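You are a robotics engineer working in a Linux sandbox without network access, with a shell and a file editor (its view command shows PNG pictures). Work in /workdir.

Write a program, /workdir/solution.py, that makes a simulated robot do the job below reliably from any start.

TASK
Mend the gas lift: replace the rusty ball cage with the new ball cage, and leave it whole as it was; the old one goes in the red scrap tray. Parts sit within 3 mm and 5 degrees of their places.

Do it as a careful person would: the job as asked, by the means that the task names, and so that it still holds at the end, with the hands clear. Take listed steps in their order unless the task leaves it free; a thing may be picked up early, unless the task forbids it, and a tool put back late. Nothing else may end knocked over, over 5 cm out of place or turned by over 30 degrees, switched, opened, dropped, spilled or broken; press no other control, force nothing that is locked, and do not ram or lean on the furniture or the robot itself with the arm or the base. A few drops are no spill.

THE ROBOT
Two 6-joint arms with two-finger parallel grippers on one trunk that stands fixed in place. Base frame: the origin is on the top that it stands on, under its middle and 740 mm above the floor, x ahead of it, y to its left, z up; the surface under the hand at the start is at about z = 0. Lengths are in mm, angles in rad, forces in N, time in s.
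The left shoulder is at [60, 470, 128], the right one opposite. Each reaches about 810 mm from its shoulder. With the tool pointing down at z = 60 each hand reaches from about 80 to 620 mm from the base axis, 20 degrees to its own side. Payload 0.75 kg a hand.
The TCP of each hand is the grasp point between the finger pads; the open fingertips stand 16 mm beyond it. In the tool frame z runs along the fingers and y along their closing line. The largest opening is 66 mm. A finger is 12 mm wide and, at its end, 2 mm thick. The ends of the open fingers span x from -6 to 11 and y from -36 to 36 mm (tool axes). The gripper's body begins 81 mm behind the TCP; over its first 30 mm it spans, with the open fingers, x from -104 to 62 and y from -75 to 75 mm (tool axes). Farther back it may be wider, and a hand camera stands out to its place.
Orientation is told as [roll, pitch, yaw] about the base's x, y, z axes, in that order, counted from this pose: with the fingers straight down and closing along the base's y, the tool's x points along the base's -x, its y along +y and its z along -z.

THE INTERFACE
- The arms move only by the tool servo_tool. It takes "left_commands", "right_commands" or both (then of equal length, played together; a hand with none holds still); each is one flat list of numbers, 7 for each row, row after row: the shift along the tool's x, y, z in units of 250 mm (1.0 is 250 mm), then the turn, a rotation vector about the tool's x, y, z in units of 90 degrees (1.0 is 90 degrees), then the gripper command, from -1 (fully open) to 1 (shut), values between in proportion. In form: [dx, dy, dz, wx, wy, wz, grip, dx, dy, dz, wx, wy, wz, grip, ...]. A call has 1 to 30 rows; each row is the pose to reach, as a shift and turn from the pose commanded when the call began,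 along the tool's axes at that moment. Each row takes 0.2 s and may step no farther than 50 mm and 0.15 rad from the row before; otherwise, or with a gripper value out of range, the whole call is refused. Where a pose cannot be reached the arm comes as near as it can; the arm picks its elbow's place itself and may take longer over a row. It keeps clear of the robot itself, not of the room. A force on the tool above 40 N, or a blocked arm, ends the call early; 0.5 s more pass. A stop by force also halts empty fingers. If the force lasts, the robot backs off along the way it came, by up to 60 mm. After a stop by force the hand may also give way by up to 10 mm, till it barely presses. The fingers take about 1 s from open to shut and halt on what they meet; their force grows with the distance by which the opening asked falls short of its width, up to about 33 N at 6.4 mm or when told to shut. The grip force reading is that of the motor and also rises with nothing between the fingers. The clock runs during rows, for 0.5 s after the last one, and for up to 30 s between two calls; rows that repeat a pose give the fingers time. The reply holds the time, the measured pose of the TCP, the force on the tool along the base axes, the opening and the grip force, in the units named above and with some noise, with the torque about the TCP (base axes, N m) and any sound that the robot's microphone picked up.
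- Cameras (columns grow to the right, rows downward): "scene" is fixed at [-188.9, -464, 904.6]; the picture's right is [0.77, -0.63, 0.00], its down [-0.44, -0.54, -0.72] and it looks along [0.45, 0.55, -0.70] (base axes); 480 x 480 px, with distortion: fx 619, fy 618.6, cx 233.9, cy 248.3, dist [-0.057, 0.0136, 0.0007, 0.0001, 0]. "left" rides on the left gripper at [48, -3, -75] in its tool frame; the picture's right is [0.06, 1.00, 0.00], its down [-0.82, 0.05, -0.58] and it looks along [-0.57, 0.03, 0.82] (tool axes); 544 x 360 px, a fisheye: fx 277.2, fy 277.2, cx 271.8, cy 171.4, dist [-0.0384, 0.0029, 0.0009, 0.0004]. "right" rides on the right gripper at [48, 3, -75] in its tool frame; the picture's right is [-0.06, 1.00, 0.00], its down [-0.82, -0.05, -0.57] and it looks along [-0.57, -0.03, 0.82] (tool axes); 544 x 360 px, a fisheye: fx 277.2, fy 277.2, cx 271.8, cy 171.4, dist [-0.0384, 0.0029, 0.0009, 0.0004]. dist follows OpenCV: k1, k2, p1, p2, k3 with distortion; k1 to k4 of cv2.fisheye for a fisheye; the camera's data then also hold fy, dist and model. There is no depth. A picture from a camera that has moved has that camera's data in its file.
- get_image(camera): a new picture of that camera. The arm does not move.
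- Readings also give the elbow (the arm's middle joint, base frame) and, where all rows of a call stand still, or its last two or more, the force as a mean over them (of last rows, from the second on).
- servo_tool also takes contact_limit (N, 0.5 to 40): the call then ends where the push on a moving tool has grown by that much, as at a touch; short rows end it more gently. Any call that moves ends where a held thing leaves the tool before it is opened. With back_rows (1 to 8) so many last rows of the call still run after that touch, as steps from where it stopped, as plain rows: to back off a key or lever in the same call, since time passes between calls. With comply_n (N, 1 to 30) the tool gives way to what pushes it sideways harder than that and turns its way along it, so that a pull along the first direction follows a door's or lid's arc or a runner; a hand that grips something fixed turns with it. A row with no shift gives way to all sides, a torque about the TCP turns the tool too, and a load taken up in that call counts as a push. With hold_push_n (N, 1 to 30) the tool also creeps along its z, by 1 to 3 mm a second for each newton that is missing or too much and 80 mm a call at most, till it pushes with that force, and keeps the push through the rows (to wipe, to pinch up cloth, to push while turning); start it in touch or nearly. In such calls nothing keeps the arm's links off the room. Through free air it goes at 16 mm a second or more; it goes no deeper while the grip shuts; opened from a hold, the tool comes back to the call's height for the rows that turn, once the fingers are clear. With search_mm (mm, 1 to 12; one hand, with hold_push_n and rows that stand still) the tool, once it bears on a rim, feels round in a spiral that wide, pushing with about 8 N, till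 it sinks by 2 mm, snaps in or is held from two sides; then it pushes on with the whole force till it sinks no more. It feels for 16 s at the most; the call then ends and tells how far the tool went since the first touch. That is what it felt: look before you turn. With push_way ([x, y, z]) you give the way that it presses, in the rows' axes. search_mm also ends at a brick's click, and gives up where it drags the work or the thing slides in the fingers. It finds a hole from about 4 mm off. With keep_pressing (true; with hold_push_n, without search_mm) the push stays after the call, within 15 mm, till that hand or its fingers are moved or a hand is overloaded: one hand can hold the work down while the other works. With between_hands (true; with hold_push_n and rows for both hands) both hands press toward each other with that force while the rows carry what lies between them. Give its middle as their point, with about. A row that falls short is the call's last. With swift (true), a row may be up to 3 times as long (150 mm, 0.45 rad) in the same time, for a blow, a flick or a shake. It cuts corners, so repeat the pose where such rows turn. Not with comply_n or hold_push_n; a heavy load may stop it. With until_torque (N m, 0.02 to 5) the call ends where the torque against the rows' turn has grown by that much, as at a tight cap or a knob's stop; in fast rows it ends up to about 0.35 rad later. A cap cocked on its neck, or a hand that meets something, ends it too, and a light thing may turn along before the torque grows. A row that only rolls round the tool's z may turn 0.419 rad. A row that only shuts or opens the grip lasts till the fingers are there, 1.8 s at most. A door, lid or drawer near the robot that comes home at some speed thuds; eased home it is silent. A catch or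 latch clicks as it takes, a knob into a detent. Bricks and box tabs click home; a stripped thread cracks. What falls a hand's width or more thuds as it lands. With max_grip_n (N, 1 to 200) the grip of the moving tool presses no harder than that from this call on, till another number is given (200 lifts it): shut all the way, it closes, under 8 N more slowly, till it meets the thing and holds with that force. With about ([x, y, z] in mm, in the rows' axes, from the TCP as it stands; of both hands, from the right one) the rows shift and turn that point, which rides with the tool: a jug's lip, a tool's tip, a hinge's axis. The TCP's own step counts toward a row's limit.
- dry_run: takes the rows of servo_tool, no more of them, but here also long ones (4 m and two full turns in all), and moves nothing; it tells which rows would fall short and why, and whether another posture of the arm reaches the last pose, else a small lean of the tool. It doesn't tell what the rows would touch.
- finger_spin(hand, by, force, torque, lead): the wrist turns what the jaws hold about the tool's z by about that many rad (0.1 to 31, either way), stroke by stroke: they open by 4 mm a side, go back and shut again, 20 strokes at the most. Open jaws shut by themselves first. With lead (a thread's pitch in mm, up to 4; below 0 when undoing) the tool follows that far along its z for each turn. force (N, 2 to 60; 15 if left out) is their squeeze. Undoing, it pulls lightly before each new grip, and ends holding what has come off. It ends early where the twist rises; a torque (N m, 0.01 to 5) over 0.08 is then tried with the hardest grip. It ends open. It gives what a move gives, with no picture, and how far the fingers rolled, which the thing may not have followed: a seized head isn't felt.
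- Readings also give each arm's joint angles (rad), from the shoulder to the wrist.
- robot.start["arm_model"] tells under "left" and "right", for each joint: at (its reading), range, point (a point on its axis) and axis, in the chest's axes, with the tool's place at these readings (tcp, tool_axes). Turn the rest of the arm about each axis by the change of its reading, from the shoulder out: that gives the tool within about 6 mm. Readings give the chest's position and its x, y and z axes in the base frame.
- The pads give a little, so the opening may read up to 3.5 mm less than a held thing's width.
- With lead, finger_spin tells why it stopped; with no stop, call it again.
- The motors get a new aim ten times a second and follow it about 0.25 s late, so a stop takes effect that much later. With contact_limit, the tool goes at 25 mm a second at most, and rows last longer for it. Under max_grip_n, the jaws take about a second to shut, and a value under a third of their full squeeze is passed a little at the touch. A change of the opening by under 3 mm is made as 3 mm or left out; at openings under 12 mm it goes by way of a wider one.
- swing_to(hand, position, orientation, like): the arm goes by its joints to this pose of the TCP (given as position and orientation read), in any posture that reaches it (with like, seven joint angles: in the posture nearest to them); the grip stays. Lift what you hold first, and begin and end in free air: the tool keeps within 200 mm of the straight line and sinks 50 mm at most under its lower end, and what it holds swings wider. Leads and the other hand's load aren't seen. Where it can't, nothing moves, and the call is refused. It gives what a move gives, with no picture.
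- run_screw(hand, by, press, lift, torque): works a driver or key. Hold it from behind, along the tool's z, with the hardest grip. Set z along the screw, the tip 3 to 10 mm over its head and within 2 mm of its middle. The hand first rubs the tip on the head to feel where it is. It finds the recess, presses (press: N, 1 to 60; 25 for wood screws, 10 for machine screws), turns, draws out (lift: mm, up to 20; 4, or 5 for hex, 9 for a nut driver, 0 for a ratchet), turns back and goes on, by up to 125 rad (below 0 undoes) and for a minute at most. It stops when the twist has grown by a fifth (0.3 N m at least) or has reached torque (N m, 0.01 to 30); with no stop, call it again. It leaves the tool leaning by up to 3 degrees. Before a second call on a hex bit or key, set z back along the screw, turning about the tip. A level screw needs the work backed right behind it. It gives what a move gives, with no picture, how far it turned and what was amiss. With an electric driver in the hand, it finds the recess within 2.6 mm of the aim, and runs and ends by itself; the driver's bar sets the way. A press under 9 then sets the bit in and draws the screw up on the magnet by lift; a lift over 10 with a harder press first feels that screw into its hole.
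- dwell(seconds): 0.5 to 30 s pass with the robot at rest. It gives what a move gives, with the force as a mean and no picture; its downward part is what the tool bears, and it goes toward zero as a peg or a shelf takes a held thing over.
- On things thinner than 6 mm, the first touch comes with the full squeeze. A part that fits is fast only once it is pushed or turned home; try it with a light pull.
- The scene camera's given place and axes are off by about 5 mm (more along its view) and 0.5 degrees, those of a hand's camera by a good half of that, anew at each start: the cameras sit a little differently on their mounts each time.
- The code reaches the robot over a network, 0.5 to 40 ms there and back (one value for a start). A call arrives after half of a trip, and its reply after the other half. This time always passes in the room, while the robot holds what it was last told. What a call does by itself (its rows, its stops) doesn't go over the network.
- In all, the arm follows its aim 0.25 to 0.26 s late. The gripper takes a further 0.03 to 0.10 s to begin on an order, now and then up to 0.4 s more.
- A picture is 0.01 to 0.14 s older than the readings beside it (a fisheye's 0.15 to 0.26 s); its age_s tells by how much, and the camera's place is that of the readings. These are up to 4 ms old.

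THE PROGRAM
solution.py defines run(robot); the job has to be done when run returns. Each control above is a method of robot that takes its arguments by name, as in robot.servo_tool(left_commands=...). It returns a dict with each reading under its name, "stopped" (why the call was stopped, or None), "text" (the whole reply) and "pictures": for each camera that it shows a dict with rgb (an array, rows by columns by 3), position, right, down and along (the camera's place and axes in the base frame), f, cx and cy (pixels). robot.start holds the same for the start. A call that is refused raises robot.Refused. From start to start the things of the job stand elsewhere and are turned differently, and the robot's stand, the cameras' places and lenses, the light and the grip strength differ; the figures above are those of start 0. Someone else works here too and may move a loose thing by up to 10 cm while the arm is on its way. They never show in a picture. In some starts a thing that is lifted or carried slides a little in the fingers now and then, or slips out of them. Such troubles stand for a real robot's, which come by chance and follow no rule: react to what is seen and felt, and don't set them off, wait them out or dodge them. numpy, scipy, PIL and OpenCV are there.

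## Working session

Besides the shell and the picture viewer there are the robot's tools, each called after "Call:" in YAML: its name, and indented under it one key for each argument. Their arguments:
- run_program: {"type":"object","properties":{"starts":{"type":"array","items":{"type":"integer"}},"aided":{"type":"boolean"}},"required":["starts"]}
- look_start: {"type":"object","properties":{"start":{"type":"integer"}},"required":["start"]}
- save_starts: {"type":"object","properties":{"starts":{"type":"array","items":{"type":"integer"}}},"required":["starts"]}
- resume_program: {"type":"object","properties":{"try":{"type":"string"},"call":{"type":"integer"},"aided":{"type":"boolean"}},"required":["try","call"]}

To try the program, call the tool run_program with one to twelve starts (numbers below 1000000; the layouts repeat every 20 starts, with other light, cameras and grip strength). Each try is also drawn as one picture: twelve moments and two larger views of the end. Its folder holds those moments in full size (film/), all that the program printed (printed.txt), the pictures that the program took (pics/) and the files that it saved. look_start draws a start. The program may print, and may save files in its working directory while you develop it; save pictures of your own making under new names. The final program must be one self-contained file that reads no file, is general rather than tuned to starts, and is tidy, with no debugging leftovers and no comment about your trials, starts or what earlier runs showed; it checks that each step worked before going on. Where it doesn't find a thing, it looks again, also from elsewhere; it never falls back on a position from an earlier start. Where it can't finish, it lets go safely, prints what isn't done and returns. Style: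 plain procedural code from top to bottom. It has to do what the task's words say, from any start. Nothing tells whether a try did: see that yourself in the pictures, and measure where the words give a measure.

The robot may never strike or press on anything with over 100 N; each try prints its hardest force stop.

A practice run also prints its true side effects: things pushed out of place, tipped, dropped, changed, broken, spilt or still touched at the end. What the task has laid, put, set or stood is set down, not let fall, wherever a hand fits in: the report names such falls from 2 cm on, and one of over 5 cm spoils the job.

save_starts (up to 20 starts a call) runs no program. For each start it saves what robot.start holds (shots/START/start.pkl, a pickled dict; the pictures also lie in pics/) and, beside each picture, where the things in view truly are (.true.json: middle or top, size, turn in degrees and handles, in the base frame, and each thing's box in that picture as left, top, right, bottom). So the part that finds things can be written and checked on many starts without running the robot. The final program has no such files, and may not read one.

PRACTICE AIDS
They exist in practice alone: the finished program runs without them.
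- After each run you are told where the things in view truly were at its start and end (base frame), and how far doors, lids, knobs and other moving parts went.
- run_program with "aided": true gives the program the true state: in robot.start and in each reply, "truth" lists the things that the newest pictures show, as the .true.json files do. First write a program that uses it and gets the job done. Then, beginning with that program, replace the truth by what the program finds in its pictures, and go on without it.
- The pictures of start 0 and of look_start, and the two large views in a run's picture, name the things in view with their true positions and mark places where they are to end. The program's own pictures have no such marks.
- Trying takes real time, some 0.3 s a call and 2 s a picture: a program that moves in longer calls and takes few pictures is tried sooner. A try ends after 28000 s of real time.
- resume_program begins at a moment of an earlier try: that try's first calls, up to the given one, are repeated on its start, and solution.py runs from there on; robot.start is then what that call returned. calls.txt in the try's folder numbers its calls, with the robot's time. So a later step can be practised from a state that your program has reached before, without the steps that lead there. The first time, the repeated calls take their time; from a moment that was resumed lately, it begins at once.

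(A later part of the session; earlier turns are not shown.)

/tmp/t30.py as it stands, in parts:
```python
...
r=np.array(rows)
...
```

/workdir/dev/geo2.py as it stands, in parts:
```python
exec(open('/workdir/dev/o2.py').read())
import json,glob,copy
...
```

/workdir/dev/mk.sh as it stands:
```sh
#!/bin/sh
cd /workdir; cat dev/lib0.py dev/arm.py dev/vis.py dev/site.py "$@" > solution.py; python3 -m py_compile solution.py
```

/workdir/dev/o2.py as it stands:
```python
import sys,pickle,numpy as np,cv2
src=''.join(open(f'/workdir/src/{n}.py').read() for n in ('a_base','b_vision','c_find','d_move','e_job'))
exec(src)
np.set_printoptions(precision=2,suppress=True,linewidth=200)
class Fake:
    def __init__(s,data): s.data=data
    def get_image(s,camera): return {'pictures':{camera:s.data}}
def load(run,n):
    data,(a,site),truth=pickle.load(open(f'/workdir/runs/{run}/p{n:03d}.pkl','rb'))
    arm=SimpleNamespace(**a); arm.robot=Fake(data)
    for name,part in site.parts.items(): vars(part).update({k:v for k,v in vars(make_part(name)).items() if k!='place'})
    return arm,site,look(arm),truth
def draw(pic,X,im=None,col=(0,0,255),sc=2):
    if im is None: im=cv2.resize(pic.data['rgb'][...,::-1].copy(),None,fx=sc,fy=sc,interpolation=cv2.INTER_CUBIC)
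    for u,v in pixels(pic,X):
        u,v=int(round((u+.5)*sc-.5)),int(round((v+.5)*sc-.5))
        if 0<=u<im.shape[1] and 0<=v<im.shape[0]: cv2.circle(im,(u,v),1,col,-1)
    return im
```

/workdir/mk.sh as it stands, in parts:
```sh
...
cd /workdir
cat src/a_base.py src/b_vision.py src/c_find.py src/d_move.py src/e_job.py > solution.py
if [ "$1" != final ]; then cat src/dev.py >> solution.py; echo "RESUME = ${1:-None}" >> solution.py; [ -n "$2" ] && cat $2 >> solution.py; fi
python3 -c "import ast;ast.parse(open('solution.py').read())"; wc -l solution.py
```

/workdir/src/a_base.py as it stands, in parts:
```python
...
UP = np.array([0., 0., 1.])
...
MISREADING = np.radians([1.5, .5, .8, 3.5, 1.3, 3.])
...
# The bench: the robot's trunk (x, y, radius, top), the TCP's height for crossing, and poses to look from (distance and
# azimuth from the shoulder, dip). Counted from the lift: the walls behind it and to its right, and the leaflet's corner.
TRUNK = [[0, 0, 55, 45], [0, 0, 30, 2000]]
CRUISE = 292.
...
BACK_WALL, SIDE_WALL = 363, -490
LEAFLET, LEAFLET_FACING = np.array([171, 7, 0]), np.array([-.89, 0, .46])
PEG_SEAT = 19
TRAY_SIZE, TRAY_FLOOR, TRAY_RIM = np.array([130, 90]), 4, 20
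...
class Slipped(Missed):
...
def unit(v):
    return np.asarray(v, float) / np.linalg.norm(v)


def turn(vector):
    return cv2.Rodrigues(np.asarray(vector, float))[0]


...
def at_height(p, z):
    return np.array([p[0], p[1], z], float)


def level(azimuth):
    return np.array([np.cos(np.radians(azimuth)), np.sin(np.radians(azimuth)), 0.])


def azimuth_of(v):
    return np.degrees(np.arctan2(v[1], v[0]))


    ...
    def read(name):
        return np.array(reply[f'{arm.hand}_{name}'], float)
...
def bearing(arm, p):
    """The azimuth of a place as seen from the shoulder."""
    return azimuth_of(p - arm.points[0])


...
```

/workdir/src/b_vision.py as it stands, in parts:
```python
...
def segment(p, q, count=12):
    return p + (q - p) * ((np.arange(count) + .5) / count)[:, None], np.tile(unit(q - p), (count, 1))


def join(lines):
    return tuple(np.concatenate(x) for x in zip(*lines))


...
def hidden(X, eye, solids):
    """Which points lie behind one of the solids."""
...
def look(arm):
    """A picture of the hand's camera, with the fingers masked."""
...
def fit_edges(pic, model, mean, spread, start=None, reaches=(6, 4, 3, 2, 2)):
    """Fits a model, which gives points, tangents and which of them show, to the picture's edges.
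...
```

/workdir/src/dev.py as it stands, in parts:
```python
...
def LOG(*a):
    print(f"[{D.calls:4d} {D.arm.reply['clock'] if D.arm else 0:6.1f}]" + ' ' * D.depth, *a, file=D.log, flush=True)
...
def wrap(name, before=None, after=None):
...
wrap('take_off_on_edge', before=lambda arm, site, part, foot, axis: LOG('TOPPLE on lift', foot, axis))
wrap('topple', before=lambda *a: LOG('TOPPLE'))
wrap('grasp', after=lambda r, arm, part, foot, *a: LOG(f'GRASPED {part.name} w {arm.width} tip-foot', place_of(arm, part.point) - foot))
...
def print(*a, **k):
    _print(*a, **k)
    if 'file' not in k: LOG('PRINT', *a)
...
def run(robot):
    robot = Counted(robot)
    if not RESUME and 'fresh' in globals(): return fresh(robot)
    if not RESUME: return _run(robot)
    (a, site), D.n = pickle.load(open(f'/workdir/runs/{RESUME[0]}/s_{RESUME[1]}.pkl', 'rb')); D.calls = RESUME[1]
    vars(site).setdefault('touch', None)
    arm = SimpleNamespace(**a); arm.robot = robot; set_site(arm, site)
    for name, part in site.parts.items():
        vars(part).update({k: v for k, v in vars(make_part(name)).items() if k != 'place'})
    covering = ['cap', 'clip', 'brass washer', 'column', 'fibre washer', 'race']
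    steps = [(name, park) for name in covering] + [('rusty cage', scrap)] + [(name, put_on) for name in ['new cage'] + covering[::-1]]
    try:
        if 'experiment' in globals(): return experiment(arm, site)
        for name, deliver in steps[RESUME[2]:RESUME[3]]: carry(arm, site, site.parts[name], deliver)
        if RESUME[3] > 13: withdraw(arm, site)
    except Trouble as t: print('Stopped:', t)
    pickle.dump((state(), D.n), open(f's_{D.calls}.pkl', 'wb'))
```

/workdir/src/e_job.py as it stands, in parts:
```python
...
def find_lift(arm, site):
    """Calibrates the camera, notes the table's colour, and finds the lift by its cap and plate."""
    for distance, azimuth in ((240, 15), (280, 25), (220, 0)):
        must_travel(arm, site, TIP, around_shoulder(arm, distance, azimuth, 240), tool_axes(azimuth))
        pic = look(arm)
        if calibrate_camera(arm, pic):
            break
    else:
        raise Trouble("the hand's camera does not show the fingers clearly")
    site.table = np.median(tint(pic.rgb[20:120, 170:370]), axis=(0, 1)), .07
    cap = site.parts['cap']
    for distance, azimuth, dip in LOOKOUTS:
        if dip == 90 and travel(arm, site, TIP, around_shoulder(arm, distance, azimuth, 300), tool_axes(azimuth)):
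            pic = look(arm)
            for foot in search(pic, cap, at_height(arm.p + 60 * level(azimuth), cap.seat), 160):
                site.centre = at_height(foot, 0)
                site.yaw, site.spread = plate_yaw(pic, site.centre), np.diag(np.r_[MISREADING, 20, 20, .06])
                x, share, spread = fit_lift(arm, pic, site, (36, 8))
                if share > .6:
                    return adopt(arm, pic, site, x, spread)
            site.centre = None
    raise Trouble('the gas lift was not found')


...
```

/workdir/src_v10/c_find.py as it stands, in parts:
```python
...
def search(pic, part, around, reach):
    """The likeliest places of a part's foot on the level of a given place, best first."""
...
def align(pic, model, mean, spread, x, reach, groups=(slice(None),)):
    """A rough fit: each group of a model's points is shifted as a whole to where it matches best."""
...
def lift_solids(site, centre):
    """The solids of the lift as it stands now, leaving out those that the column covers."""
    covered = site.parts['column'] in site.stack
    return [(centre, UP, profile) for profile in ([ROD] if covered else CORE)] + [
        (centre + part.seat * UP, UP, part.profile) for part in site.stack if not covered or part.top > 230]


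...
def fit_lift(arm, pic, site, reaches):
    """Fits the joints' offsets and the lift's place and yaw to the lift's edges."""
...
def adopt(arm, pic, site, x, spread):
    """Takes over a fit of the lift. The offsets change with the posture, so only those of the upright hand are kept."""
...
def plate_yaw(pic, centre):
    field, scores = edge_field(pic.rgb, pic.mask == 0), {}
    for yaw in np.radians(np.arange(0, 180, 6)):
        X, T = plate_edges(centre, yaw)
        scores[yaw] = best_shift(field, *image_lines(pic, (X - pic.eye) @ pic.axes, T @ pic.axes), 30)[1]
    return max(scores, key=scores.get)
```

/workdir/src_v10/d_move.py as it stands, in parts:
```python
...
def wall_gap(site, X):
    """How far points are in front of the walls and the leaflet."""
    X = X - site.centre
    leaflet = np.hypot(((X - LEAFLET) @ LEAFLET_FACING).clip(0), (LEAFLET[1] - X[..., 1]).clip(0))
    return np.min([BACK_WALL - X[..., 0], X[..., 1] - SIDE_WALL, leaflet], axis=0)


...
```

View /workdir/v/out.png

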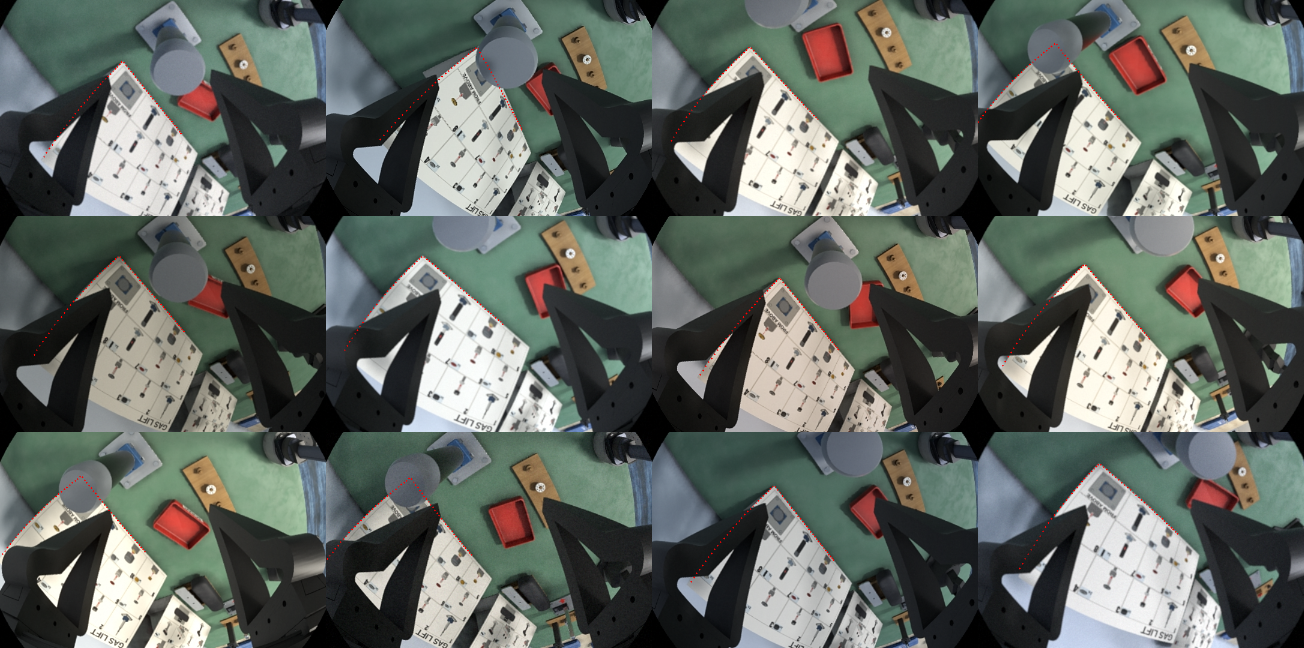

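```bash
cd /workdir && python3 - <<'E'
p='src/a_base.py'; s=open(p).read()
s=s.replace('''# azimuth from the shoulder, dip). Counted from the lift: the walls behind it and to its right, and the leaflet's corner.
''','''# azimuth from the shoulder, dip). Counted from the lift: the walls behind it and to its right, and about where the
# leaning leaflet has its near corner, with the edges that meet there.
''')
s=s.replace("LEAFLET, LEAFLET_FACING = np.array([171, 7, 0]), np.array([-.89, 0, .46])\n","LEAFLET_CORNER, LEAFLET_EDGES = np.array([145, -22, 0]), np.array([[0, 300, 0], [137, 0, 265]])\n")
open(p,'w').write(s)
p='src/c_find.py'; s=open(p).read()
s=s.replace("for yaw in np.radians(np.arange(0, 180, 6)):","for yaw in np.radians(np.arange(-42, 43, 6)):")
s=s.rstrip('\n')+'''


def fit_leaflet(pic, site):
    """The leaflet's near corner and its axes: out of its face, and along its lower edge."""
    def model(x, check):
        corner = at_height(x, 0)
        X, T = join([segment(corner, corner + turn(x[2] * UP) @ edge, 60) for edge in LEAFLET_EDGES])
        return (X - pic.eye) @ pic.axes, T @ pic.axes, check and ~hidden(X, pic.eye, lift_solids(site, site.centre))
    mean, spread = site.centre + LEAFLET_CORNER, np.diag([30, 30, .1])
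    starts = [align(pic, model, mean + yaw * UP, spread * [1, 1, .01], mean + yaw * UP, 48) for yaw in np.linspace(-.24, .24, 7)]
    x = max([(mean, .5)] + [fit_edges(pic, model, mean, spread, start) for start in starts], key=lambda fit: fit[1])[0]
    along, upward = LEAFLET_EDGES @ turn(x[2] * UP).T
    return at_height(x, 0), np.column_stack([unit(np.cross(upward, along)), unit(along)])
'''
open(p,'w').write(s)
p='src/d_move.py'; s=open(p).read()
s=s.replace('''    X = X - site.centre
    leaflet = np.hypot(((X - LEAFLET) @ LEAFLET_FACING).clip(0), (LEAFLET[1] - X[..., 1]).clip(0))
''','''    corner, axes = site.leaflet
    leaflet, X = np.linalg.norm(((X - corner) @ axes * [1, -1]).clip(0), axis=-1), X - site.centre
''')
open(p,'w').write(s)
p='src/e_job.py'; s=open(p).read()
s=s.replace('''                    return adopt(arm, pic, site, x, spread)
''','''                    adopt(arm, pic, site, x, spread)
                    site.leaflet = fit_leaflet(pic, site)
                    return
''')
s=s.replace("notes the table's colour, and finds the lift by its cap and plate.","notes the table's colour, and finds the lift by its cap and plate, and the leaflet behind it.")
open(p,'w').write(s)
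p='src/dev.py'; s=open(p).read()
s=s.replace("wrap('topple'","wrap('fit_leaflet', after=lambda r, pic, site: LOG('leaflet', r[0] - site.centre, r[1][:, 1] * 57))\nwrap('topple'")
s=s.replace("    vars(site).setdefault('touch', None)\n","    vars(site).setdefault('leaflet', (site.centre + [171, 7, 0], np.array([[-.89, 0], [0, 1], [.46, 0]])))\n")
open(p,'w').write(s)
p='dev/o2.py'; s=open(p).read()
s=s.replace("    return arm,site,look(arm),truth","    if site.centre is not None: vars(site).setdefault('leaflet', (site.centre + [171, 7, 0], np.array([[-.89, 0], [0, 1], [.46, 0]])))\n    return arm,site,look(arm),truth")
open(p,'w').write(s)
E
cat > /tmp/t36.py <<'E'
import re,glob,os,time
exec(open('/workdir/dev/o2.py').read())
LEAF={}
for d in sorted(glob.glob('runs/04[34]_start*')+glob.glob('runs/03[45]_start*')):
    L=open(d+'/log.txt').read().split('\n'); run=os.path.basename(d)
    i=[k for k,l in enumerate(L) if '=====' in l][0]
    ns=[int(re.search(r'look p(\d+)',l).group(1)) for l in L[:i] if 'look p' in l]
    for n in ns[1:]:
        arm,site,pic,truth=load(run,n); cap=site.parts['cap']; ok=False
        for foot in search(pic, cap, at_height(arm.p + 60 * level(bearing(arm,arm.p)), cap.seat), 160):
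            site.centre = at_height(foot, 0)
            site.yaw, site.spread = plate_yaw(pic, site.centre), np.diag(np.r_[MISREADING, 20, 20, .06])
            x, share, spread = fit_lift(arm, pic, site, (36, 8))
            if share>.6: adopt(arm,pic,site,x,spread); ok=True; break
        if ok: break
    if not ok: print(run,'NOT FOUND'); continue
    corner,axes=fit_leaflet(pic,site)
    T={}
    for f in sorted(glob.glob(d+'/p*.pkl'))[:12]:
        for q in pickle.load(open(f,'rb'))[2] or []: T.setdefault(q['name'],q)
    q=T['gas lift leaflet']; yaw=np.radians(q['yaw']+90); c=at_height(q['centre'],0)+turn(yaw*UP)@[-96.5,-210,0]-at_height(T['outer column']['centre'],0)
    LEAF[int(run.split('start')[1])%20]=(c,yaw)
    e=(corner-site.centre-c)[:2]; ey=azimuth_of(axes[:,1])-90-np.degrees(yaw)
    if n!=2 or ns[-1]!=2 or abs(e).max()>6 or abs(ey)>3 or share<.7: print(run,n,ns[-1],'%.2f'%share,c[:2].round(),e.round(),'%.0f'%ey,'site yaw %.0f'%np.degrees(site.yaw),axes[:,0])
pickle.dump(LEAF,open('/workdir/dev/leaf.pkl','wb'))
E
python3 /tmp/t36.py
```

```text
034_start100 5 5 0.87 [172.  10.] [  3. -32.] 0 site yaw 0 [-0.89 -0.    0.46]
034_start104 2 2 0.87 [137.  -9.] [ 3. 11.] 5 site yaw 5 [-0.89  0.    0.46]
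034_start105 4 4 0.70 [168.   6.] [ 6. -4.] 0 site yaw -1 [-0.89 -0.    0.46]
034_start108 2 2 0.84 [172.  10.] [ 2. -8.] -4 site yaw -4 [-0.89  0.06  0.46]
034_start17 2 2 0.66 [81.  7.] [-5. -1.] -0 site yaw 0 [-0.87  0.2   0.46]
035_start111 2 2 0.83 [152. -48.] [ -2. -10.] -4 site yaw -4 [-0.89  0.06  0.46]
035_start17 2 2 0.61 [81.  7.] [-5. -1.] 0 site yaw 0 [-0.87  0.2   0.46]
043_start124 2 2 0.89 [137.  -9.] [ 3. 11.] 5 site yaw 5 [-0.89 -0.    0.46]
043_start125 2 2 0.87 [168.   6.] [  5. -13.] 1 site yaw -1 [-0.89 -0.01  0.46]
044_start131 2 2 0.82 [152. -48.] [ -3. -11.] -4 site yaw -4 [-0.89  0.06  0.46]
044_start139 3 5 0.88 [162. -13.] [5. 5.] -2 site yaw 1 [-0.89  0.05  0.46]
044_start140 2 2 0.82 [172.  10.] [ 3. 11.] -0 site yaw -0 [-0.89  0.    0.46]
044_start157 3 3 0.81 [81.  7.] [16.  6.] 1 site yaw 0 [-0.87  0.18  0.46]
```

```bash
cd /workdir && ls && cat mk.sh && wc -l src/*.py && cat dev/geo.py && cat dev/geo2.py
```

```text
__pycache__
dev
lg.sh
mk.sh
pics
runs
shots
solution.py
src
src_v1
src_v10
src_v2
src_v3
src_v4
src_v5
src_v6
src_v7
src_v8
src_v9_capright
start0
v
#!/bin/bash
# mk.sh [resume tuple] [experiment.py] -> dev build ; mk.sh final -> clean build
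cd /workdir
cat src/a_base.py src/b_vision.py src/c_find.py src/d_move.py src/e_job.py > solution.py
if [ "$1" != final ]; then cat src/dev.py >> solution.py; echo "RESUME = ${1:-None}" >> solution.py; [ -n "$2" ] && cat $2 >> solution.py; fi
python3 -c "import ast;ast.parse(open('solution.py').read())"; wc -l solution.py
  250 src/a_base.py
  175 src/b_vision.py
  148 src/c_find.py
  184 src/d_move.py
   89 src/dev.py
  540 src/e_job.py
 1386 total
exec(open('/workdir/dev/o2.py').read())
import json,glob,copy
np.set_printoptions(precision=0,suppress=True,linewidth=200)
arm0,site0,pic0,_=load('023_start2',19)
held0=arm0.held; mask0=pic0.mask
def things(n):
    out={}
    for f in glob.glob(f'/workdir/shots/{n}/pics/*.true.json'):
        t=json.load(open(f))
        for x in (t if isinstance(t,list) else t['things']): out[x['name']]=x
    return out
def go(arm,site,point,target,R):
    if R is None: return None
    path=route(arm,site,target-R@point,R)
    if not path: return None
    gap=min(clearance(arm,site,q,False) for q in path)
    arm.q=path[-1]; set_offset(arm,arm.offset); return round(gap)
def jump(arm,point,target,R):
    path=straight(arm,arm.q,target-R@point,R)
    if path is None: return 'UNREACH'
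    arm.q=path[-1]; set_offset(arm,arm.offset); return ''
def hold(arm,part,R,foot):
    part.foot,part.axis=R.T@(foot-(foot+part.hold*UP-R@part.point)),R.T@UP; arm.held=part; part.place=None
def desc(arm,R,p): 
    if R is None: return 'NOAXES'
    v=(round((np.degrees(np.arctan2(R[1,1],R[0,1]))-90-bearing(arm,p)+180)%360-180),round(np.degrees(np.arcsin(-R[2,2]))))
    return '' if v in((0,90),(0,60)) else str(v).replace(' ','')
for n in map(int,sys.argv[1:]):
    T=things(n); arm=copy.copy(arm0); arm.held=None; set_offset(arm,np.zeros(6))
    parts={k:make_part(k) for k in PARTS}
    lift=at_height(T['column end cap']['centre'],0); tray=T.get('red scrap tray'); 
    site=SimpleNamespace(parts=parts,stack=[parts[k] for k in ['rusty cage']+COVERING[::-1]],centre=lift,offset=np.zeros(6),touch=None,table=None)
    Rl=tool_axes(bearing(arm,lift)); arm.q=reaching(arm,at_height(lift,280),Rl); set_offset(arm,arm.offset)
    out=[]
    def set_down(arm,site,spot,R,colour):
        part=arm.held; g=go(arm,site,part.foot,spot+110*UP,R)
        if g is None: return False
        out.append(f'{part.name[:4]}@{np.linalg.norm((spot-arm.points[0])[:2]):.0f}/{bearing(arm,spot):.0f}{desc(arm,R,spot)}g{g}'+jump(arm,part.foot,spot,R)); part.place=spot; arm.held=None; jump(arm,TIP,place_of(arm,TIP)+(part.height-part.hold+25)*UP,R); return True
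    def off(name):
        part=parts[name]; 
        if go(arm,site,TIP,at_height(lift,270),Rl) is None: out.append('NOHOVER')
        R=tool_axes(bearing(arm,lift),part.dip); hold(arm,part,R,lift+part.seat*UP); site.stack.remove(part); out.append(jump(arm,part.foot,at_height(lift,264),R))
    def pick(name):
        part=parts[name]; foot=part.place; R=choose_axes(arm,site,foot+part.hold*UP,[part.dip],70); g=go(arm,site,part.point,foot+(part.height+30)*UP,R)
        out.append(f'pick {name[:4]}{desc(arm,R,foot)}g{g}')
        if g is not None: hold(arm,part,R,foot)
    def on(name):
        part=parts[name]; az=bearing(arm,lift); R=tool_axes(az,part.dip); above=at_height(lift,271.5)
        if arm.held is None: return
        out.append(f"on g{go(arm,site,part.foot,above-110*(name=='column')*(level(az)+level(az+90)),R)}"+jump(arm,part.foot,above,R)); arm.held=None; site.stack.append(part); jump(arm,TIP,at_height(lift,270),R)
    try:
        for name in COVERING:
            if name=='fibre washer':
                parts[name].place=parts['column'].place; site.stack.remove(parts[name]); go(arm,site,TIP,at_height(lift,270),Rl); pick('column'); park(arm,site); pick(name)
            else: off(name)
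            park(arm,site)
        off('rusty cage')
        if tray:
            c=np.array(tray['top']); vis=[]
            G=np.array([[x,y,10] for x in np.linspace(-60,60,9) for y in np.linspace(-40,40,7)])@turn(np.radians(tray['yaw'])*UP).T+c
            for d,az,dip in LOOKOUTS:
                a=copy.copy(arm); pl=around_shoulder(a,d,az,280)
                if go(a,site,TIP,pl,tool_axes(az,dip)) is None: vis.append('x'); continue
                pic0.eye,pic0.axes=a.p+a.R@a.eye,a.R@a.lens
                ok=in_view(pic0,pixels(pic0,G))&~hidden(G,pic0.eye,lift_solids(site,lift)+[(lift,UP,CLAMP),(place_of(a,a.held.foot),a.R@a.held.axis,a.held.profile)])
                vis.append(int(ok.mean()*9.9))
            out.append('vis '+''.join(map(str,vis)))
            if not set_down(arm,site,c,choose_axes(arm,site,c,[90,75,60]),None): out.append('NOTRAY')
        arm.held=None
        parts['new cage'].place=lift+[-120,169,19]
        for name in ['new cage']+COVERING[::-1]: pick(name); on(name)
    except Exception as t: out.append('TROUBLE '+str(t))
    print(n,lift[:2],'tray',None if not tray else np.array(tray['top'][:2])-lift[:2],' '.join(x for x in out if x),flush=True)
exec(open('/workdir/dev/o2.py').read())
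import json,glob,copy
np.set_printoptions(precision=0,suppress=True,linewidth=200)
arm0,site0,pic0,_=load('043_start128',23)
held0=arm0.held; mask0=pic0.mask
def things(n):
    out={}
    for f in glob.glob(f'/workdir/shots/{n}/pics/*.true.json'):
        t=json.load(open(f))
        for x in (t if isinstance(t,list) else t['things']): out[x['name']]=x
    return out
def go(arm,site,point,target,R):
    if R is None: return None
    path=route(arm,site,target-R@point,R)
    if not path: return None
    gap=min(clearance(arm,site,q,False) for q in path)
    arm.q=path[-1]; set_offset(arm,arm.offset); return round(gap)
def jump(arm,point,target,R):
    path=straight(arm,arm.q,target-R@point,R)
    if path is None: return 'UNREACH'
    arm.q=path[-1]; set_offset(arm,arm.offset); return ''
def hold(arm,part,R,foot):
    part.foot,part.axis=R.T@(foot-(foot+part.hold*UP-R@part.point)),R.T@UP; arm.held=part; part.place=None
def desc(arm,R,p): 
    if R is None: return 'NOAXES'
    v=(round((np.degrees(np.arctan2(R[1,1],R[0,1]))-90-bearing(arm,p)+180)%360-180),round(np.degrees(np.arcsin(-R[2,2]))))
    return '' if v in((0,90),(0,60)) else str(v).replace(' ','')
for n in sys.argv[1:]:
    lx,ly,tx,ty=map(float,n.split(',')); T={'column end cap':{'centre':[lx,ly,243]},'red scrap tray':{'top':[lx+tx,ly+ty,4],'yaw':-90}}; arm=copy.copy(arm0); arm.held=None; set_offset(arm,np.zeros(6))
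    parts={k:make_part(k) for k in PARTS}
    lift=at_height(T['column end cap']['centre'],0); tray=T.get('red scrap tray'); 
    site=SimpleNamespace(parts=parts,stack=[parts[k] for k in ['rusty cage']+COVERING[::-1]],centre=lift,offset=np.zeros(6),touch=None,table=None)
    Rl=tool_axes(bearing(arm,lift)); arm.q=reaching(arm,at_height(lift,280),Rl); set_offset(arm,arm.offset)
    out=[]
    def set_down(arm,site,spot,R,colour):
        part=arm.held; g=go(arm,site,part.foot,spot+110*UP,R)
        if g is None: return False
        out.append(f'{part.name[:4]}@{np.linalg.norm((spot-arm.points[0])[:2]):.0f}/{bearing(arm,spot):.0f}{desc(arm,R,spot)}g{g}'+jump(arm,part.foot,spot,R)); part.place=spot; arm.held=None; jump(arm,TIP,place_of(arm,TIP)+(part.height-part.hold+25)*UP,R); return True
    def off(name):
        part=parts[name]; 
        if go(arm,site,TIP,at_height(lift,270),Rl) is None: out.append('NOHOVER')
        R=tool_axes(bearing(arm,lift),part.dip); hold(arm,part,R,lift+part.seat*UP); site.stack.remove(part); out.append(jump(arm,part.foot,at_height(lift,264),R))
    def pick(name):
        part=parts[name]; foot=part.place; R=choose_axes(arm,site,foot+part.hold*UP,part.dip+np.array([0,15,-15,-30]),70); g=go(arm,site,part.point,foot+(part.height+30)*UP,R)
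        out.append(f'pick {name[:4]}{desc(arm,R,foot)}g{g}')
        if g is not None: hold(arm,part,R,foot)
    def on(name):
        part=parts[name]; az=bearing(arm,lift); R=tool_axes(az,part.dip); above=at_height(lift,271.5)
        if arm.held is None: return
        out.append(f"on g{go(arm,site,part.foot,above-110*(name=='column')*(level(az)+level(az+90)),R)}"+jump(arm,part.foot,above,R)); arm.held=None; site.stack.append(part); jump(arm,TIP,at_height(lift,270),R)
    try:
        for name in COVERING:
            if name=='fibre washer':
                parts[name].place=parts['column'].place; site.stack.remove(parts[name]); go(arm,site,TIP,at_height(lift,270),Rl); pick('column'); park(arm,site); pick(name)
            else: off(name)
            park(arm,site)
        off('rusty cage')
        if tray:
            c=np.array(tray['top']); vis=[]
            G=np.array([[x,y,10] for x in np.linspace(-60,60,9) for y in np.linspace(-40,40,7)])@turn(np.radians(tray['yaw'])*UP).T+c
            for d,az,dip in LOOKOUTS:
                a=copy.copy(arm); pl=around_shoulder(a,d,az,280)
                if go(a,site,TIP,pl,tool_axes(az,dip)) is None: vis.append('x'); continue
                pic0.eye,pic0.axes=a.p+a.R@a.eye,a.R@a.lens
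                ok=in_view(pic0,pixels(pic0,G))&~hidden(G,pic0.eye,lift_solids(site,lift)+[(lift,UP,CLAMP),(place_of(a,a.held.foot),a.R@a.held.axis,a.held.profile)])
                vis.append(int(ok.mean()*9.9))
            out.append('vis '+''.join(map(str,vis)))
            if not set_down(arm,site,c,choose_axes(arm,site,c,[90,75,60]),None): out.append('NOTRAY')
        arm.held=None
        parts['new cage'].place=lift+[-120,169,19]
        for name in ['new cage']+COVERING[::-1]: pick(name); on(name)
    except Exception as t: out.append('TROUBLE '+str(t))
    print(n,lift[:2],'tray',None if not tray else np.array(tray['top'][:2])-lift[:2],' '.join(x for x in out if x),flush=True)
```

```bash
cd /workdir && cat src/a_base.py src/b_vision.py
```

```text
"""Replaces the rusty ball cage of the gas lift with the new one, using the right arm and its camera.

Lengths are in mm, in the base frame. A part's foot is the middle of its underside."""
from itertools import islice
from types import SimpleNamespace

import cv2
import numpy as np
from scipy.spatial.transform import Rotation

UP = np.array([0., 0., 1.])

# The arm: its girth, its six moving joints, how far friction lets each trail its aim, how far each gives to the arm's
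# weight per mm of lever, and how far each may be misread.
ELBOW_RADIUS, LINK_RADIUS = 58., 35.
JOINTS = [0, 1, 3, 4, 5, 6]
FINE_JOINTS = [0, 2, 4]
PLAY = np.array([3., 17.5, 7., 5., 4.5, 4.]) / 1000
GIVE, BALANCED_LEVER = np.array([0, 7.5e-5, 1.7e-5, 0, 0, 0]), 220
FRICTION = 6.
MISREADING = np.radians([1.5, .5, .8, 3.5, 1.3, 3.])
DRIFT = np.radians([.25, .25, .3, .4, .4, .4])

# The hand, in tool axes: the middle of the fingertips, a finger's outline and edges, and balls that cover the hand.
HOME_AXES = np.diag([-1., 1., -1.])
FULL_OPENING = 66.
TIP = np.array([2.5, 0., 16.])
FINGER_OUTLINE = np.array([[8.5, -.8, 16], [8.5, 3, 16], [17, 24, -28], [26, 8, -34], [26, 40, -40], [0, 90, -70],
                           [-30, 60, -70], [-33, 6, -65], [-3, -.8, 16]])
FINGER_EDGES = np.array([[[6.7, 0, 16], [-1.7, 0, 16]], [[-2.4, 0, 15], [-19.4, 4.75, -30]],
                         [[7.4, 1.85, 16], [13.4, 16.7, -16]]])
BODY_BALLS = np.array([[x, y, -101, 20] for x in np.linspace(-88, 46, 5) for y in np.linspace(-59, 59, 5)])
FINGER_BALLS = [(0, 6, 12), (22, 6, 14), (40, -25, 22), (45, -60, 25)]
CAMERA_BALLS = [[48, 0, -75, 25]]

# The bench: the robot's trunk (x, y, radius, top), the TCP's height for crossing, and poses to look from (distance and
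# azimuth from the shoulder, dip). Counted from the lift: the walls behind it and to its right, and about where the
# leaning leaflet has its near corner, with the edges that meet there.
TRUNK = [[0, 0, 55, 45], [0, 0, 30, 2000]]
CRUISE = 292.
LOOKOUTS = [(435, 58, 90), (430, 38, 90), (340, 70, 60), (400, 78, 90), (330, 58, 90), (330, 30, 90), (330, 80, 105),
            (300, 50, 105), (260, 25, 105), (220, 5, 105), (400, 8, 90), (330, 30, 60)]
BACK_WALL, SIDE_WALL = 363, -490
LEAFLET_CORNER, LEAFLET_EDGES = np.array([145, -22, 0]), np.array([[0, 300, 0], [137, 0, 265]])
PEG_SEAT = 19
TRAY_SIZE, TRAY_FLOOR, TRAY_RIM = np.array([130, 90]), 4, 20
TRAY_DIPS = [90, 75, 60, 45]
TRAY_RED = np.array([.61, .205, .185]), .125

# The lift: its plate, and the profiles (radius, height) of its clamp and of what stays on it.
PLATE = np.array([[56, 60.6, 8], [-56, 60.6, 8], [-56, -60.6, 8], [56, -60.6, 8]])
CLAMP = [(36, 9), (36, 60)]
ROD_TOP = 249.5
ROD = [(4, 216), (4, ROD_TOP - 1), (3, ROD_TOP)]
CORE = [[(14, 60), (14, 148)], [(5, 150), (5, 196)], [(11, 200), (11, 212)], [(13, 212), (13, 216)], ROD]

# The loose parts: heights of foot and top on the lift, diameter, profile inside the bevels, radius of the hole, height
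# of the fingertips' hold, and tint. The grey ones are told apart by their brightness against the table's.
GREY = (.32, .33, .35)
PARTS = {
    'cap': (225, 260, 54, [(27, 0), (27, 27.7), (23.1, 35)], 0, 12, GREY),
    'clip': (238, 248, 22, [(10.4, .4), (10.4, 9.6)], 4.3, 2, (.505, .39, .105)),
    'brass washer': (233, 237, 28, [(13.8, .2), (13.8, 3.8)], 4.6, .3, (.445, .38, .175)),
    'column': (73, 233, 50, [(25, 0), (25, 115), (23.1, 159.5)], 4.6, 105, GREY),
    'fibre washer': (226, 229.5, 24, [(11.9, .1), (11.9, 3.4)], 4.6, 1.6, (.565, .23, .205)),
    'race': (222, 226, 26, [(12.8, .2), (12.8, 3.8)], 4.6, .4, GREY),
    'rusty cage': (216, 222, 24, [(11.6, .7), (11.6, 5.3)], 4.6, 2, (.47, .305, .225)),
    'new cage': (216, 222, 24, [(11.6, .7), (11.6, 5.3)], 4.6, 2, GREY),
}
SHADES = {'new cage': (1.4, 4), 'race': (0, 1.4), 'cap': (.9, 3), 'column': (0, .95)}
COVERING = ['cap', 'clip', 'brass washer', 'column', 'fibre washer', 'race']
IN_THE_WAY = {'column': 100, 'cap': 62}
PUSH_FITS = ('clip', 'cap')

# Where the column has little room: its foot's height before and after, and the height of the point to keep on the axis.
COLUMN_NARROWS = [(241, 220, 0), (161, 143, 0), (102, 66, 105)]


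class Trouble(Exception):
    """The job cannot go on."""


class Missed(Exception):
    """A part is not where, or not held as, it should be; the step is worth another try."""


class Slipped(Missed):
    """The held part has left the fingers."""


# ---------------------------------------------------------------- geometry

def unit(v):
    return np.asarray(v, float) / np.linalg.norm(v)


def turn(vector):
    return cv2.Rodrigues(np.asarray(vector, float))[0]


def turn_of(R):
    return Rotation.from_matrix(R).as_rotvec()


def at_height(p, z):
    return np.array([p[0], p[1], z], float)


def level(azimuth):
    return np.array([np.cos(np.radians(azimuth)), np.sin(np.radians(azimuth)), 0.])


def azimuth_of(v):
    return np.degrees(np.arctan2(v[1], v[0]))


def tool_axes(azimuth, dip=90.):
    """The fingers point toward the azimuth and dip below level (degrees); they close on a level line."""
    z = level(azimuth) * np.cos(np.radians(dip)) - UP * np.sin(np.radians(dip))
    y = level(azimuth + 90)
    return np.column_stack([np.cross(y, z), y, z])


# ---------------------------------------------------------------- the arm

def make_arm(robot, hand):
    model, chest = robot.start['arm_model'][hand], np.array(robot.start['chest position'], float)
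    arm = SimpleNamespace(
        robot=robot, hand=hand, zero=np.array(model['at'])[JOINTS], limits=np.array(model['range'])[JOINTS],
        points=np.array(model['point'])[JOINTS] + chest, axes=[unit(model['axis'][j]) for j in JOINTS],
        tcp=np.array(model['tcp']) + chest, tool=Rotation.from_matrix(np.array(model['tool_axes']).T).as_matrix(),
        offset=np.zeros(6), sag=np.zeros(6), way=np.zeros(6), grip=-1., held=None, snapped=False)
    take_reading(arm, robot.start)
    arm.motor, arm.home = arm.q, (arm.p, arm.R)
    camera = robot.start['pictures'][hand]
    arm.eye = arm.R.T @ (camera['position'] - arm.p)
    arm.lens = turn(turn_of(arm.R.T @ np.column_stack([camera['right'], camera['down'], camera['along']])))
    return arm


def forward(arm, q):
    """Place and axes of the TCP, the Jacobian, and the joints' places."""
    R, shift, points, axes = np.eye(3), np.zeros(3), [], []
    for point, axis, angle in zip(arm.points, arm.axes, q - arm.zero):
        points.append(R @ point + shift)
        axes.append(R @ axis)
        Q = turn(axis * angle)
        shift, R = shift + R @ (point - Q @ point), R @ Q
    p, points, axes = R @ arm.tcp + shift, np.array(points), np.array(axes)
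    return p, R @ arm.tool, np.vstack([np.cross(axes, p - points).T, axes.T]), points


def inverse(arm, p, R, q):
    """Motor angles that truly put the TCP there, or None."""
    weight = np.array([1, 1, 1, 200, 200, 200.])
    for _ in range(40):
        p1, R1, J, _ = forward(arm, q + arm.offset)
        miss, J = np.r_[p - p1, turn_of(R @ R1.T)] * weight, J * weight[:, None]
        if np.abs(miss).max() < .02:
            return q
        change = np.linalg.solve(J.T @ J + 25 * np.eye(6), J.T @ miss)
        q = np.clip(q + change * min(1, .3 / np.abs(change).max()), arm.limits[:, 0] + .05, arm.limits[:, 1] - .05)
    return None


def take_reading(arm, reply):
    """Fuses the read pose and joint angles into one set of motor angles."""
    def read(name):
        return np.array(reply[f'{arm.hand}_{name}'], float)
    q = read('joint angles')[JOINTS]
    p, R, J, _ = forward(arm, q)
    read_axes = Rotation.from_euler('xyz', read('orientation')).as_matrix() @ HOME_AXES
    weight = 1 / np.array([.08, .08, .08, .002, .002, .002])
    miss, J = np.r_[read('position') - p, turn_of(read_axes @ R.T)] * weight, J * weight[:, None]
    arm.q = q + np.linalg.solve(J.T @ J + np.eye(6) / .0012 ** 2, J.T @ miss)
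    arm.reply, arm.force, arm.width = reply, read('ft_force'), float(read('gripper_width'))
    arm.snapped |= 'snap' in reply['text']
    set_offset(arm, arm.offset)


def set_offset(arm, offset):
    """The offset is what the true joint angles have beyond the read ones."""
    arm.offset = offset
    arm.p, arm.R, arm.J, _ = forward(arm, arm.q + offset)


def drive(arm, aims):
    """Plays motor aims as rows, with rows put in between long steps. Tells whether they all ran."""
    rows = []
    for start, end in zip([arm.motor] + aims, aims):
        (p0, R0), (p1, R1) = forward(arm, start)[:2], forward(arm, end)[:2]
        count = 1 + int(max(np.linalg.norm(p1 - p0) / 45, np.linalg.norm(turn_of(R0.T @ R1)) / .135))
        rows += [start + (end - start) * k / count for k in range(1, count + 1)]
    for first in range(0, len(rows), 30):
        (p0, R0), numbers = forward(arm, arm.motor)[:2], []
        for arm.motor in rows[first:first + 30]:
            p, R = forward(arm, arm.motor)[:2]
            numbers += [*(R0.T @ (p - p0) / 250), *(turn_of(R0.T @ R) / (np.pi / 2)), arm.grip]
        take_reading(arm, arm.robot.servo_tool(**{f'{arm.hand}_commands': [float(x) for x in numbers]}))
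        if arm.reply['stopped'] or 'approached as far' in arm.reply['text']:
            arm.motor, arm.way = arm.q, np.zeros(6)
            return False
    return True


def centred(arm, q):
    """The motor aims that leave each joint at these angles in the middle of its play."""
    return q + arm.sag + GIVE * (forward(arm, q)[2][2] + BALANCED_LEVER)


def follow(arm, path):
    """Moves along motor angles, leading each joint by its play, and learns how the joints sag."""
    start = arm.q
    ways = np.clip(np.diff([start] + path, axis=0) / .0005, -1, 1)
    aims = [centred(arm, q) + PLAY * way for q, way in zip(path, ways)]
    taut = ways[-1] * np.isin(range(6), FINE_JOINTS)
    if not drive(arm, [centred(arm, start) + .8 * PLAY * ways[0], *aims, aims[-1], centred(arm, path[-1]) + PLAY * taut]):
        return False
    arm.way = taut
    arm.sag = np.clip(arm.sag + np.where((arm.q - start) * ways[-1] > .01, .4, .15) * (path[-1] - arm.q), -.04, .04)
    return True


def nudge(arm, point, shift):
    """Shifts a point of the tool a little, by the three joints with the least play."""
    J = (arm.J[:3] + np.cross(arm.J[3:].T, arm.R @ point).T)[:, FINE_JOINTS]
    angles = np.zeros(6)
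    angles[FINE_JOINTS] = np.linalg.lstsq(J, shift, rcond=.12)[0]
    angles[FINE_JOINTS] *= np.abs(angles[FINE_JOINTS]) * np.linalg.norm(J, axis=0) > .1
    way = np.where(angles == 0, arm.way, np.sign(angles))
    aim, arm.way = arm.motor + angles + .8 * PLAY * (way - arm.way), way
    return drive(arm, [aim])


def set_grip(arm, opening):
    arm.grip = 1 - 2 * min(opening, FULL_OPENING) / FULL_OPENING
    drive(arm, [arm.motor] * 2)


def place_of(arm, point):
    return arm.p + arm.R @ point


def bearing(arm, p):
    """The azimuth of a place as seen from the shoulder."""
    return azimuth_of(p - arm.points[0])


def around_shoulder(arm, distance, azimuth, z):
    return at_height(arm.points[0] + distance * level(azimuth), z)


# ---------------------------------------------------------------- shapes

def circle(centre, axis, radius, count=48):
    u = unit(np.cross(axis, [.3, 1., .1]))
    v, angle = np.cross(axis, u), np.arange(count)[:, None] * 2 * np.pi / count
    return centre + radius * (np.cos(angle) * u + np.sin(angle) * v), np.cos(angle) * v - np.sin(angle) * u


def segment(p, q, count=12):
    return p + (q - p) * ((np.arange(count) + .5) / count)[:, None], np.tile(unit(q - p), (count, 1))


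def join(lines):
    return tuple(np.concatenate(x) for x in zip(*lines))


def outline(eye, solids):
    """Points and tangents on the rims and flanks of round solids, each given by its foot, axis and profile."""
    lines = []
    for foot, axis, profile in solids:
        out = eye - foot - axis * ((eye - foot) @ axis)
        near = min(profile[0][0] / np.linalg.norm(out), .999)
        long = np.r_[False, np.diff(profile, axis=0)[:, 1] > 15, False]
        for k, (radius, z) in enumerate(profile):
            if not (long[k] and long[k + 1]):
                lines.append(circle(foot + z * axis, axis, radius))
            for side in (1, -1) * int(long[k]):
                way = near * unit(out) + side * np.sqrt(1 - near ** 2) * np.cross(axis, unit(out))
                lower_radius, lower = profile[k - 1]
                lines.append(segment(foot + (lower + 2) * axis + lower_radius * way, foot + (z - 2) * axis + radius * way,
                                     int(8 + (z - lower) / 6)))
    return join(lines)


def hidden(X, eye, solids):
    """Which points lie behind one of the solids."""
    behind = np.zeros(len(X), bool)
    for foot, axis, profile in solids:
        start_z, ray_z = (eye - foot) @ axis, (X - eye) @ axis + 1e-9
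        start, ray = eye - foot - start_z * axis, X - eye - ray_z[:, None] * axis
        a, b = (ray * ray).sum(1) + 1e-9, ray @ start
        for (lower_radius, lower), (radius, z) in zip(profile, profile[1:]):
            root = np.sqrt(np.maximum(b * b - a * (start @ start - (min(lower_radius, radius) - .15) ** 2), 0))
            ends = np.sort([(lower + .1 - start_z) / ray_z, (z - .1 - start_z) / ray_z], axis=0)
            behind |= np.maximum((-b - root) / a, ends[0]).clip(0) < np.minimum((root - b) / a, ends[1]).clip(None, 1)
    return behind


# ---------------------------------------------------------------- pictures

def make_picture(data):
    rgb = cv2.GaussianBlur(data['rgb'].astype(np.float32), (0, 0), .6)
    return SimpleNamespace(rgb=rgb, data=data, mask=np.zeros(rgb.shape[:2], np.uint8), eye=np.array(data['position']),
                           axes=np.column_stack([data['right'], data['down'], data['along']]))


def project(pic, X):
    """Pixels of points given in the camera's axes."""
    c, k, off_axis = pic.data, pic.data['dist'], np.hypot(X[..., 0], X[..., 1]) + 1e-9
    angle = np.arctan2(off_axis, X[..., 2])
    if c['model'] == 'fisheye':
        size = angle * np.polyval([k[3], k[2], k[1], k[0], 1], angle ** 2)
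    else:
        slope = np.tan(np.minimum(angle, 1.))
        size = slope * np.polyval([k[4], k[1], k[0], 1], slope ** 2)
    return X[..., :2] * (size / off_axis)[..., None] * [c['f'], c['fy']] + [c['cx'], c['cy']]


def pixels(pic, X):
    return project(pic, (X - pic.eye) @ pic.axes)


def sample(image, px):
    return cv2.remap(image, px.astype(np.float32), None, cv2.INTER_LINEAR, borderMode=cv2.BORDER_REPLICATE)


def colours_along(pic, line):
    return sample(pic.rgb, pixels(pic, line[0])[None])[0]


def in_view(pic, px):
    size = np.array(pic.mask.shape[::-1])
    cell = np.clip(px, 0, size - 1).astype(int)
    return ((px > 2) & (px < size - 3)).all(-1) & (pic.mask[cell[..., 1], cell[..., 0]] == 0)


def look(arm):
    """A picture of the hand's camera, with the fingers masked."""
    pic = make_picture(arm.robot.get_image(camera=arm.hand)['pictures'][arm.hand])
    for side in (-1, 1):
        corners = (FINGER_OUTLINE + [0, arm.width / 2, 0]) * [1, side, 1]
        rim = join([segment(p, q) for p, q in zip(corners, np.roll(corners, -1, 0))])[0]
        cv2.fillPoly(pic.mask, [np.round(project(pic, (rim - arm.eye) @ arm.lens)).astype(np.int32)], 1)
    pic.eye, pic.axes = arm.p + arm.R @ arm.eye, arm.R @ arm.lens
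    return pic


def image_lines(pic, X, T):
    """Pixels and normals of edge points given in the camera's axes."""
    px = project(pic, X)
    along = project(pic, X + .05 * T) - px
    return px, along[:, ::-1] * [1, -1] / (np.linalg.norm(along, axis=1)[:, None] + 1e-12)


def nearest_edges(pic, px, normal, reach):
    """Distance along each normal to the likeliest edge, and that edge's contrast."""
    steps = np.arange(-reach - .5, reach + .6, .5)
    at, along = px[:, None] + normal[:, None] * steps[:, None], (normal[:, ::-1] * [1, -1])[:, None]
    profile = sum(sample(pic.rgb, at + k * along) for k in (-1, 0, 1)) / 3
    slope = np.linalg.norm(profile[:, 2:] - profile[:, :-2], axis=2)
    peak = (slope[:, 1:-1] >= slope[:, :-2]) & (slope[:, 1:-1] > slope[:, 2:])
    best = (peak * np.sqrt(slope[:, 1:-1]) * np.exp(-(steps[2:-2] / reach) ** 2)).argmax(1)
    before, top, after = (slope[np.arange(len(px)), best + k] for k in range(3))
    shift = .25 * np.clip((before - after) / (before - 2 * top + after - 1e-6), -1, 1)
    return steps[best + 2] + shift, top * peak.any(1)


def fit_edges(pic, model, mean, spread, start=None, reaches=(6, 4, 3, 2, 2)):
    """Fits a model, which gives points, tangents and which of them show, to the picture's edges.

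    The prior is mean + spread @ unit noise. Gives the values, the share of points on an edge, and the new spread."""
    u = np.zeros(len(mean)) if start is None else np.linalg.solve(spread, start - mean)
    for reach in reaches:
        x = mean + spread @ u
        X, T, shown = model(x, True)
        px, normal = image_lines(pic, X, T)
        shown = shown & in_view(pic, px)
        if shown.sum() < 12:
            return mean, 0., spread
        px, normal = px[shown], normal[shown]
        distance, contrast = nearest_edges(pic, px, normal, reach)
        J = np.column_stack([((project(pic, model(x + e, False)[0][shown]) - px) * normal).sum(1) * 100
                             for e in spread.T / 100])
        miss = distance
        for width in (1, .6, .35, .25):
            weight = np.clip((contrast - 2) / 8, 0, 1) / (1 + (miss / (width * reach)) ** 2) ** 2
            information = J.T @ (J * weight[:, None]) + np.eye(len(u))
            change = np.linalg.solve(information, J.T @ (weight * distance) - u)
            miss = distance - J @ change
        u = u + change
    share = np.mean((np.abs(miss) < .8) & (contrast > 4))
    return mean + spread @ u, share, spread @ np.linalg.cholesky(np.linalg.inv(information))


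def edge_field(rgb, valid):
    """Each pixel's edge direction as a doubled angle, about 1 long on clear edges."""
    rgb = cv2.GaussianBlur(rgb, (0, 0), .8)
    gx, gy = cv2.Sobel(rgb, -1, 1, 0) / 8, cv2.Sobel(rgb, -1, 0, 1) / 8
    field = np.dstack([(gx * gx - gy * gy).sum(2), 2 * (gx * gy).sum(2)])
    return field * (valid / (np.linalg.norm(field, axis=2) + 12))[..., None].astype(np.float32)


def best_shift(field, px, normal, reach):
    """The shift in the picture that lays these points best on its edges, and how well."""
    steps = np.arange(-reach, reach + 1, 1.5)
    shifts = np.stack(np.meshgrid(steps, steps), -1).reshape(-1, 2)
    found = cv2.remap(field, (px + shifts[:, None]).astype(np.float32), None, cv2.INTER_LINEAR)
    match = found[..., 0] * (normal[:, 0] ** 2 - normal[:, 1] ** 2) + found[..., 1] * 2 * normal[:, 0] * normal[:, 1]
    score = (match * np.abs(match)).mean(1)
    return shifts[score.argmax()], score.max()


def top_view(pic, centre, reach, cell):
    """The level plane through the centre as seen from above: colours, what shows, and each cell's place."""
    steps = np.arange(-reach, reach + cell / 2, cell)
    X = centre + np.stack(np.broadcast_arrays(steps, steps[:, None], 0), -1)
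    px = pixels(pic, X)
    return sample(pic.rgb, px), in_view(pic, px), X


def tint(rgb):
    """Colour without brightness."""
    return (rgb + 3.) / (np.sum(rgb + 3., axis=-1, keepdims=True))
```

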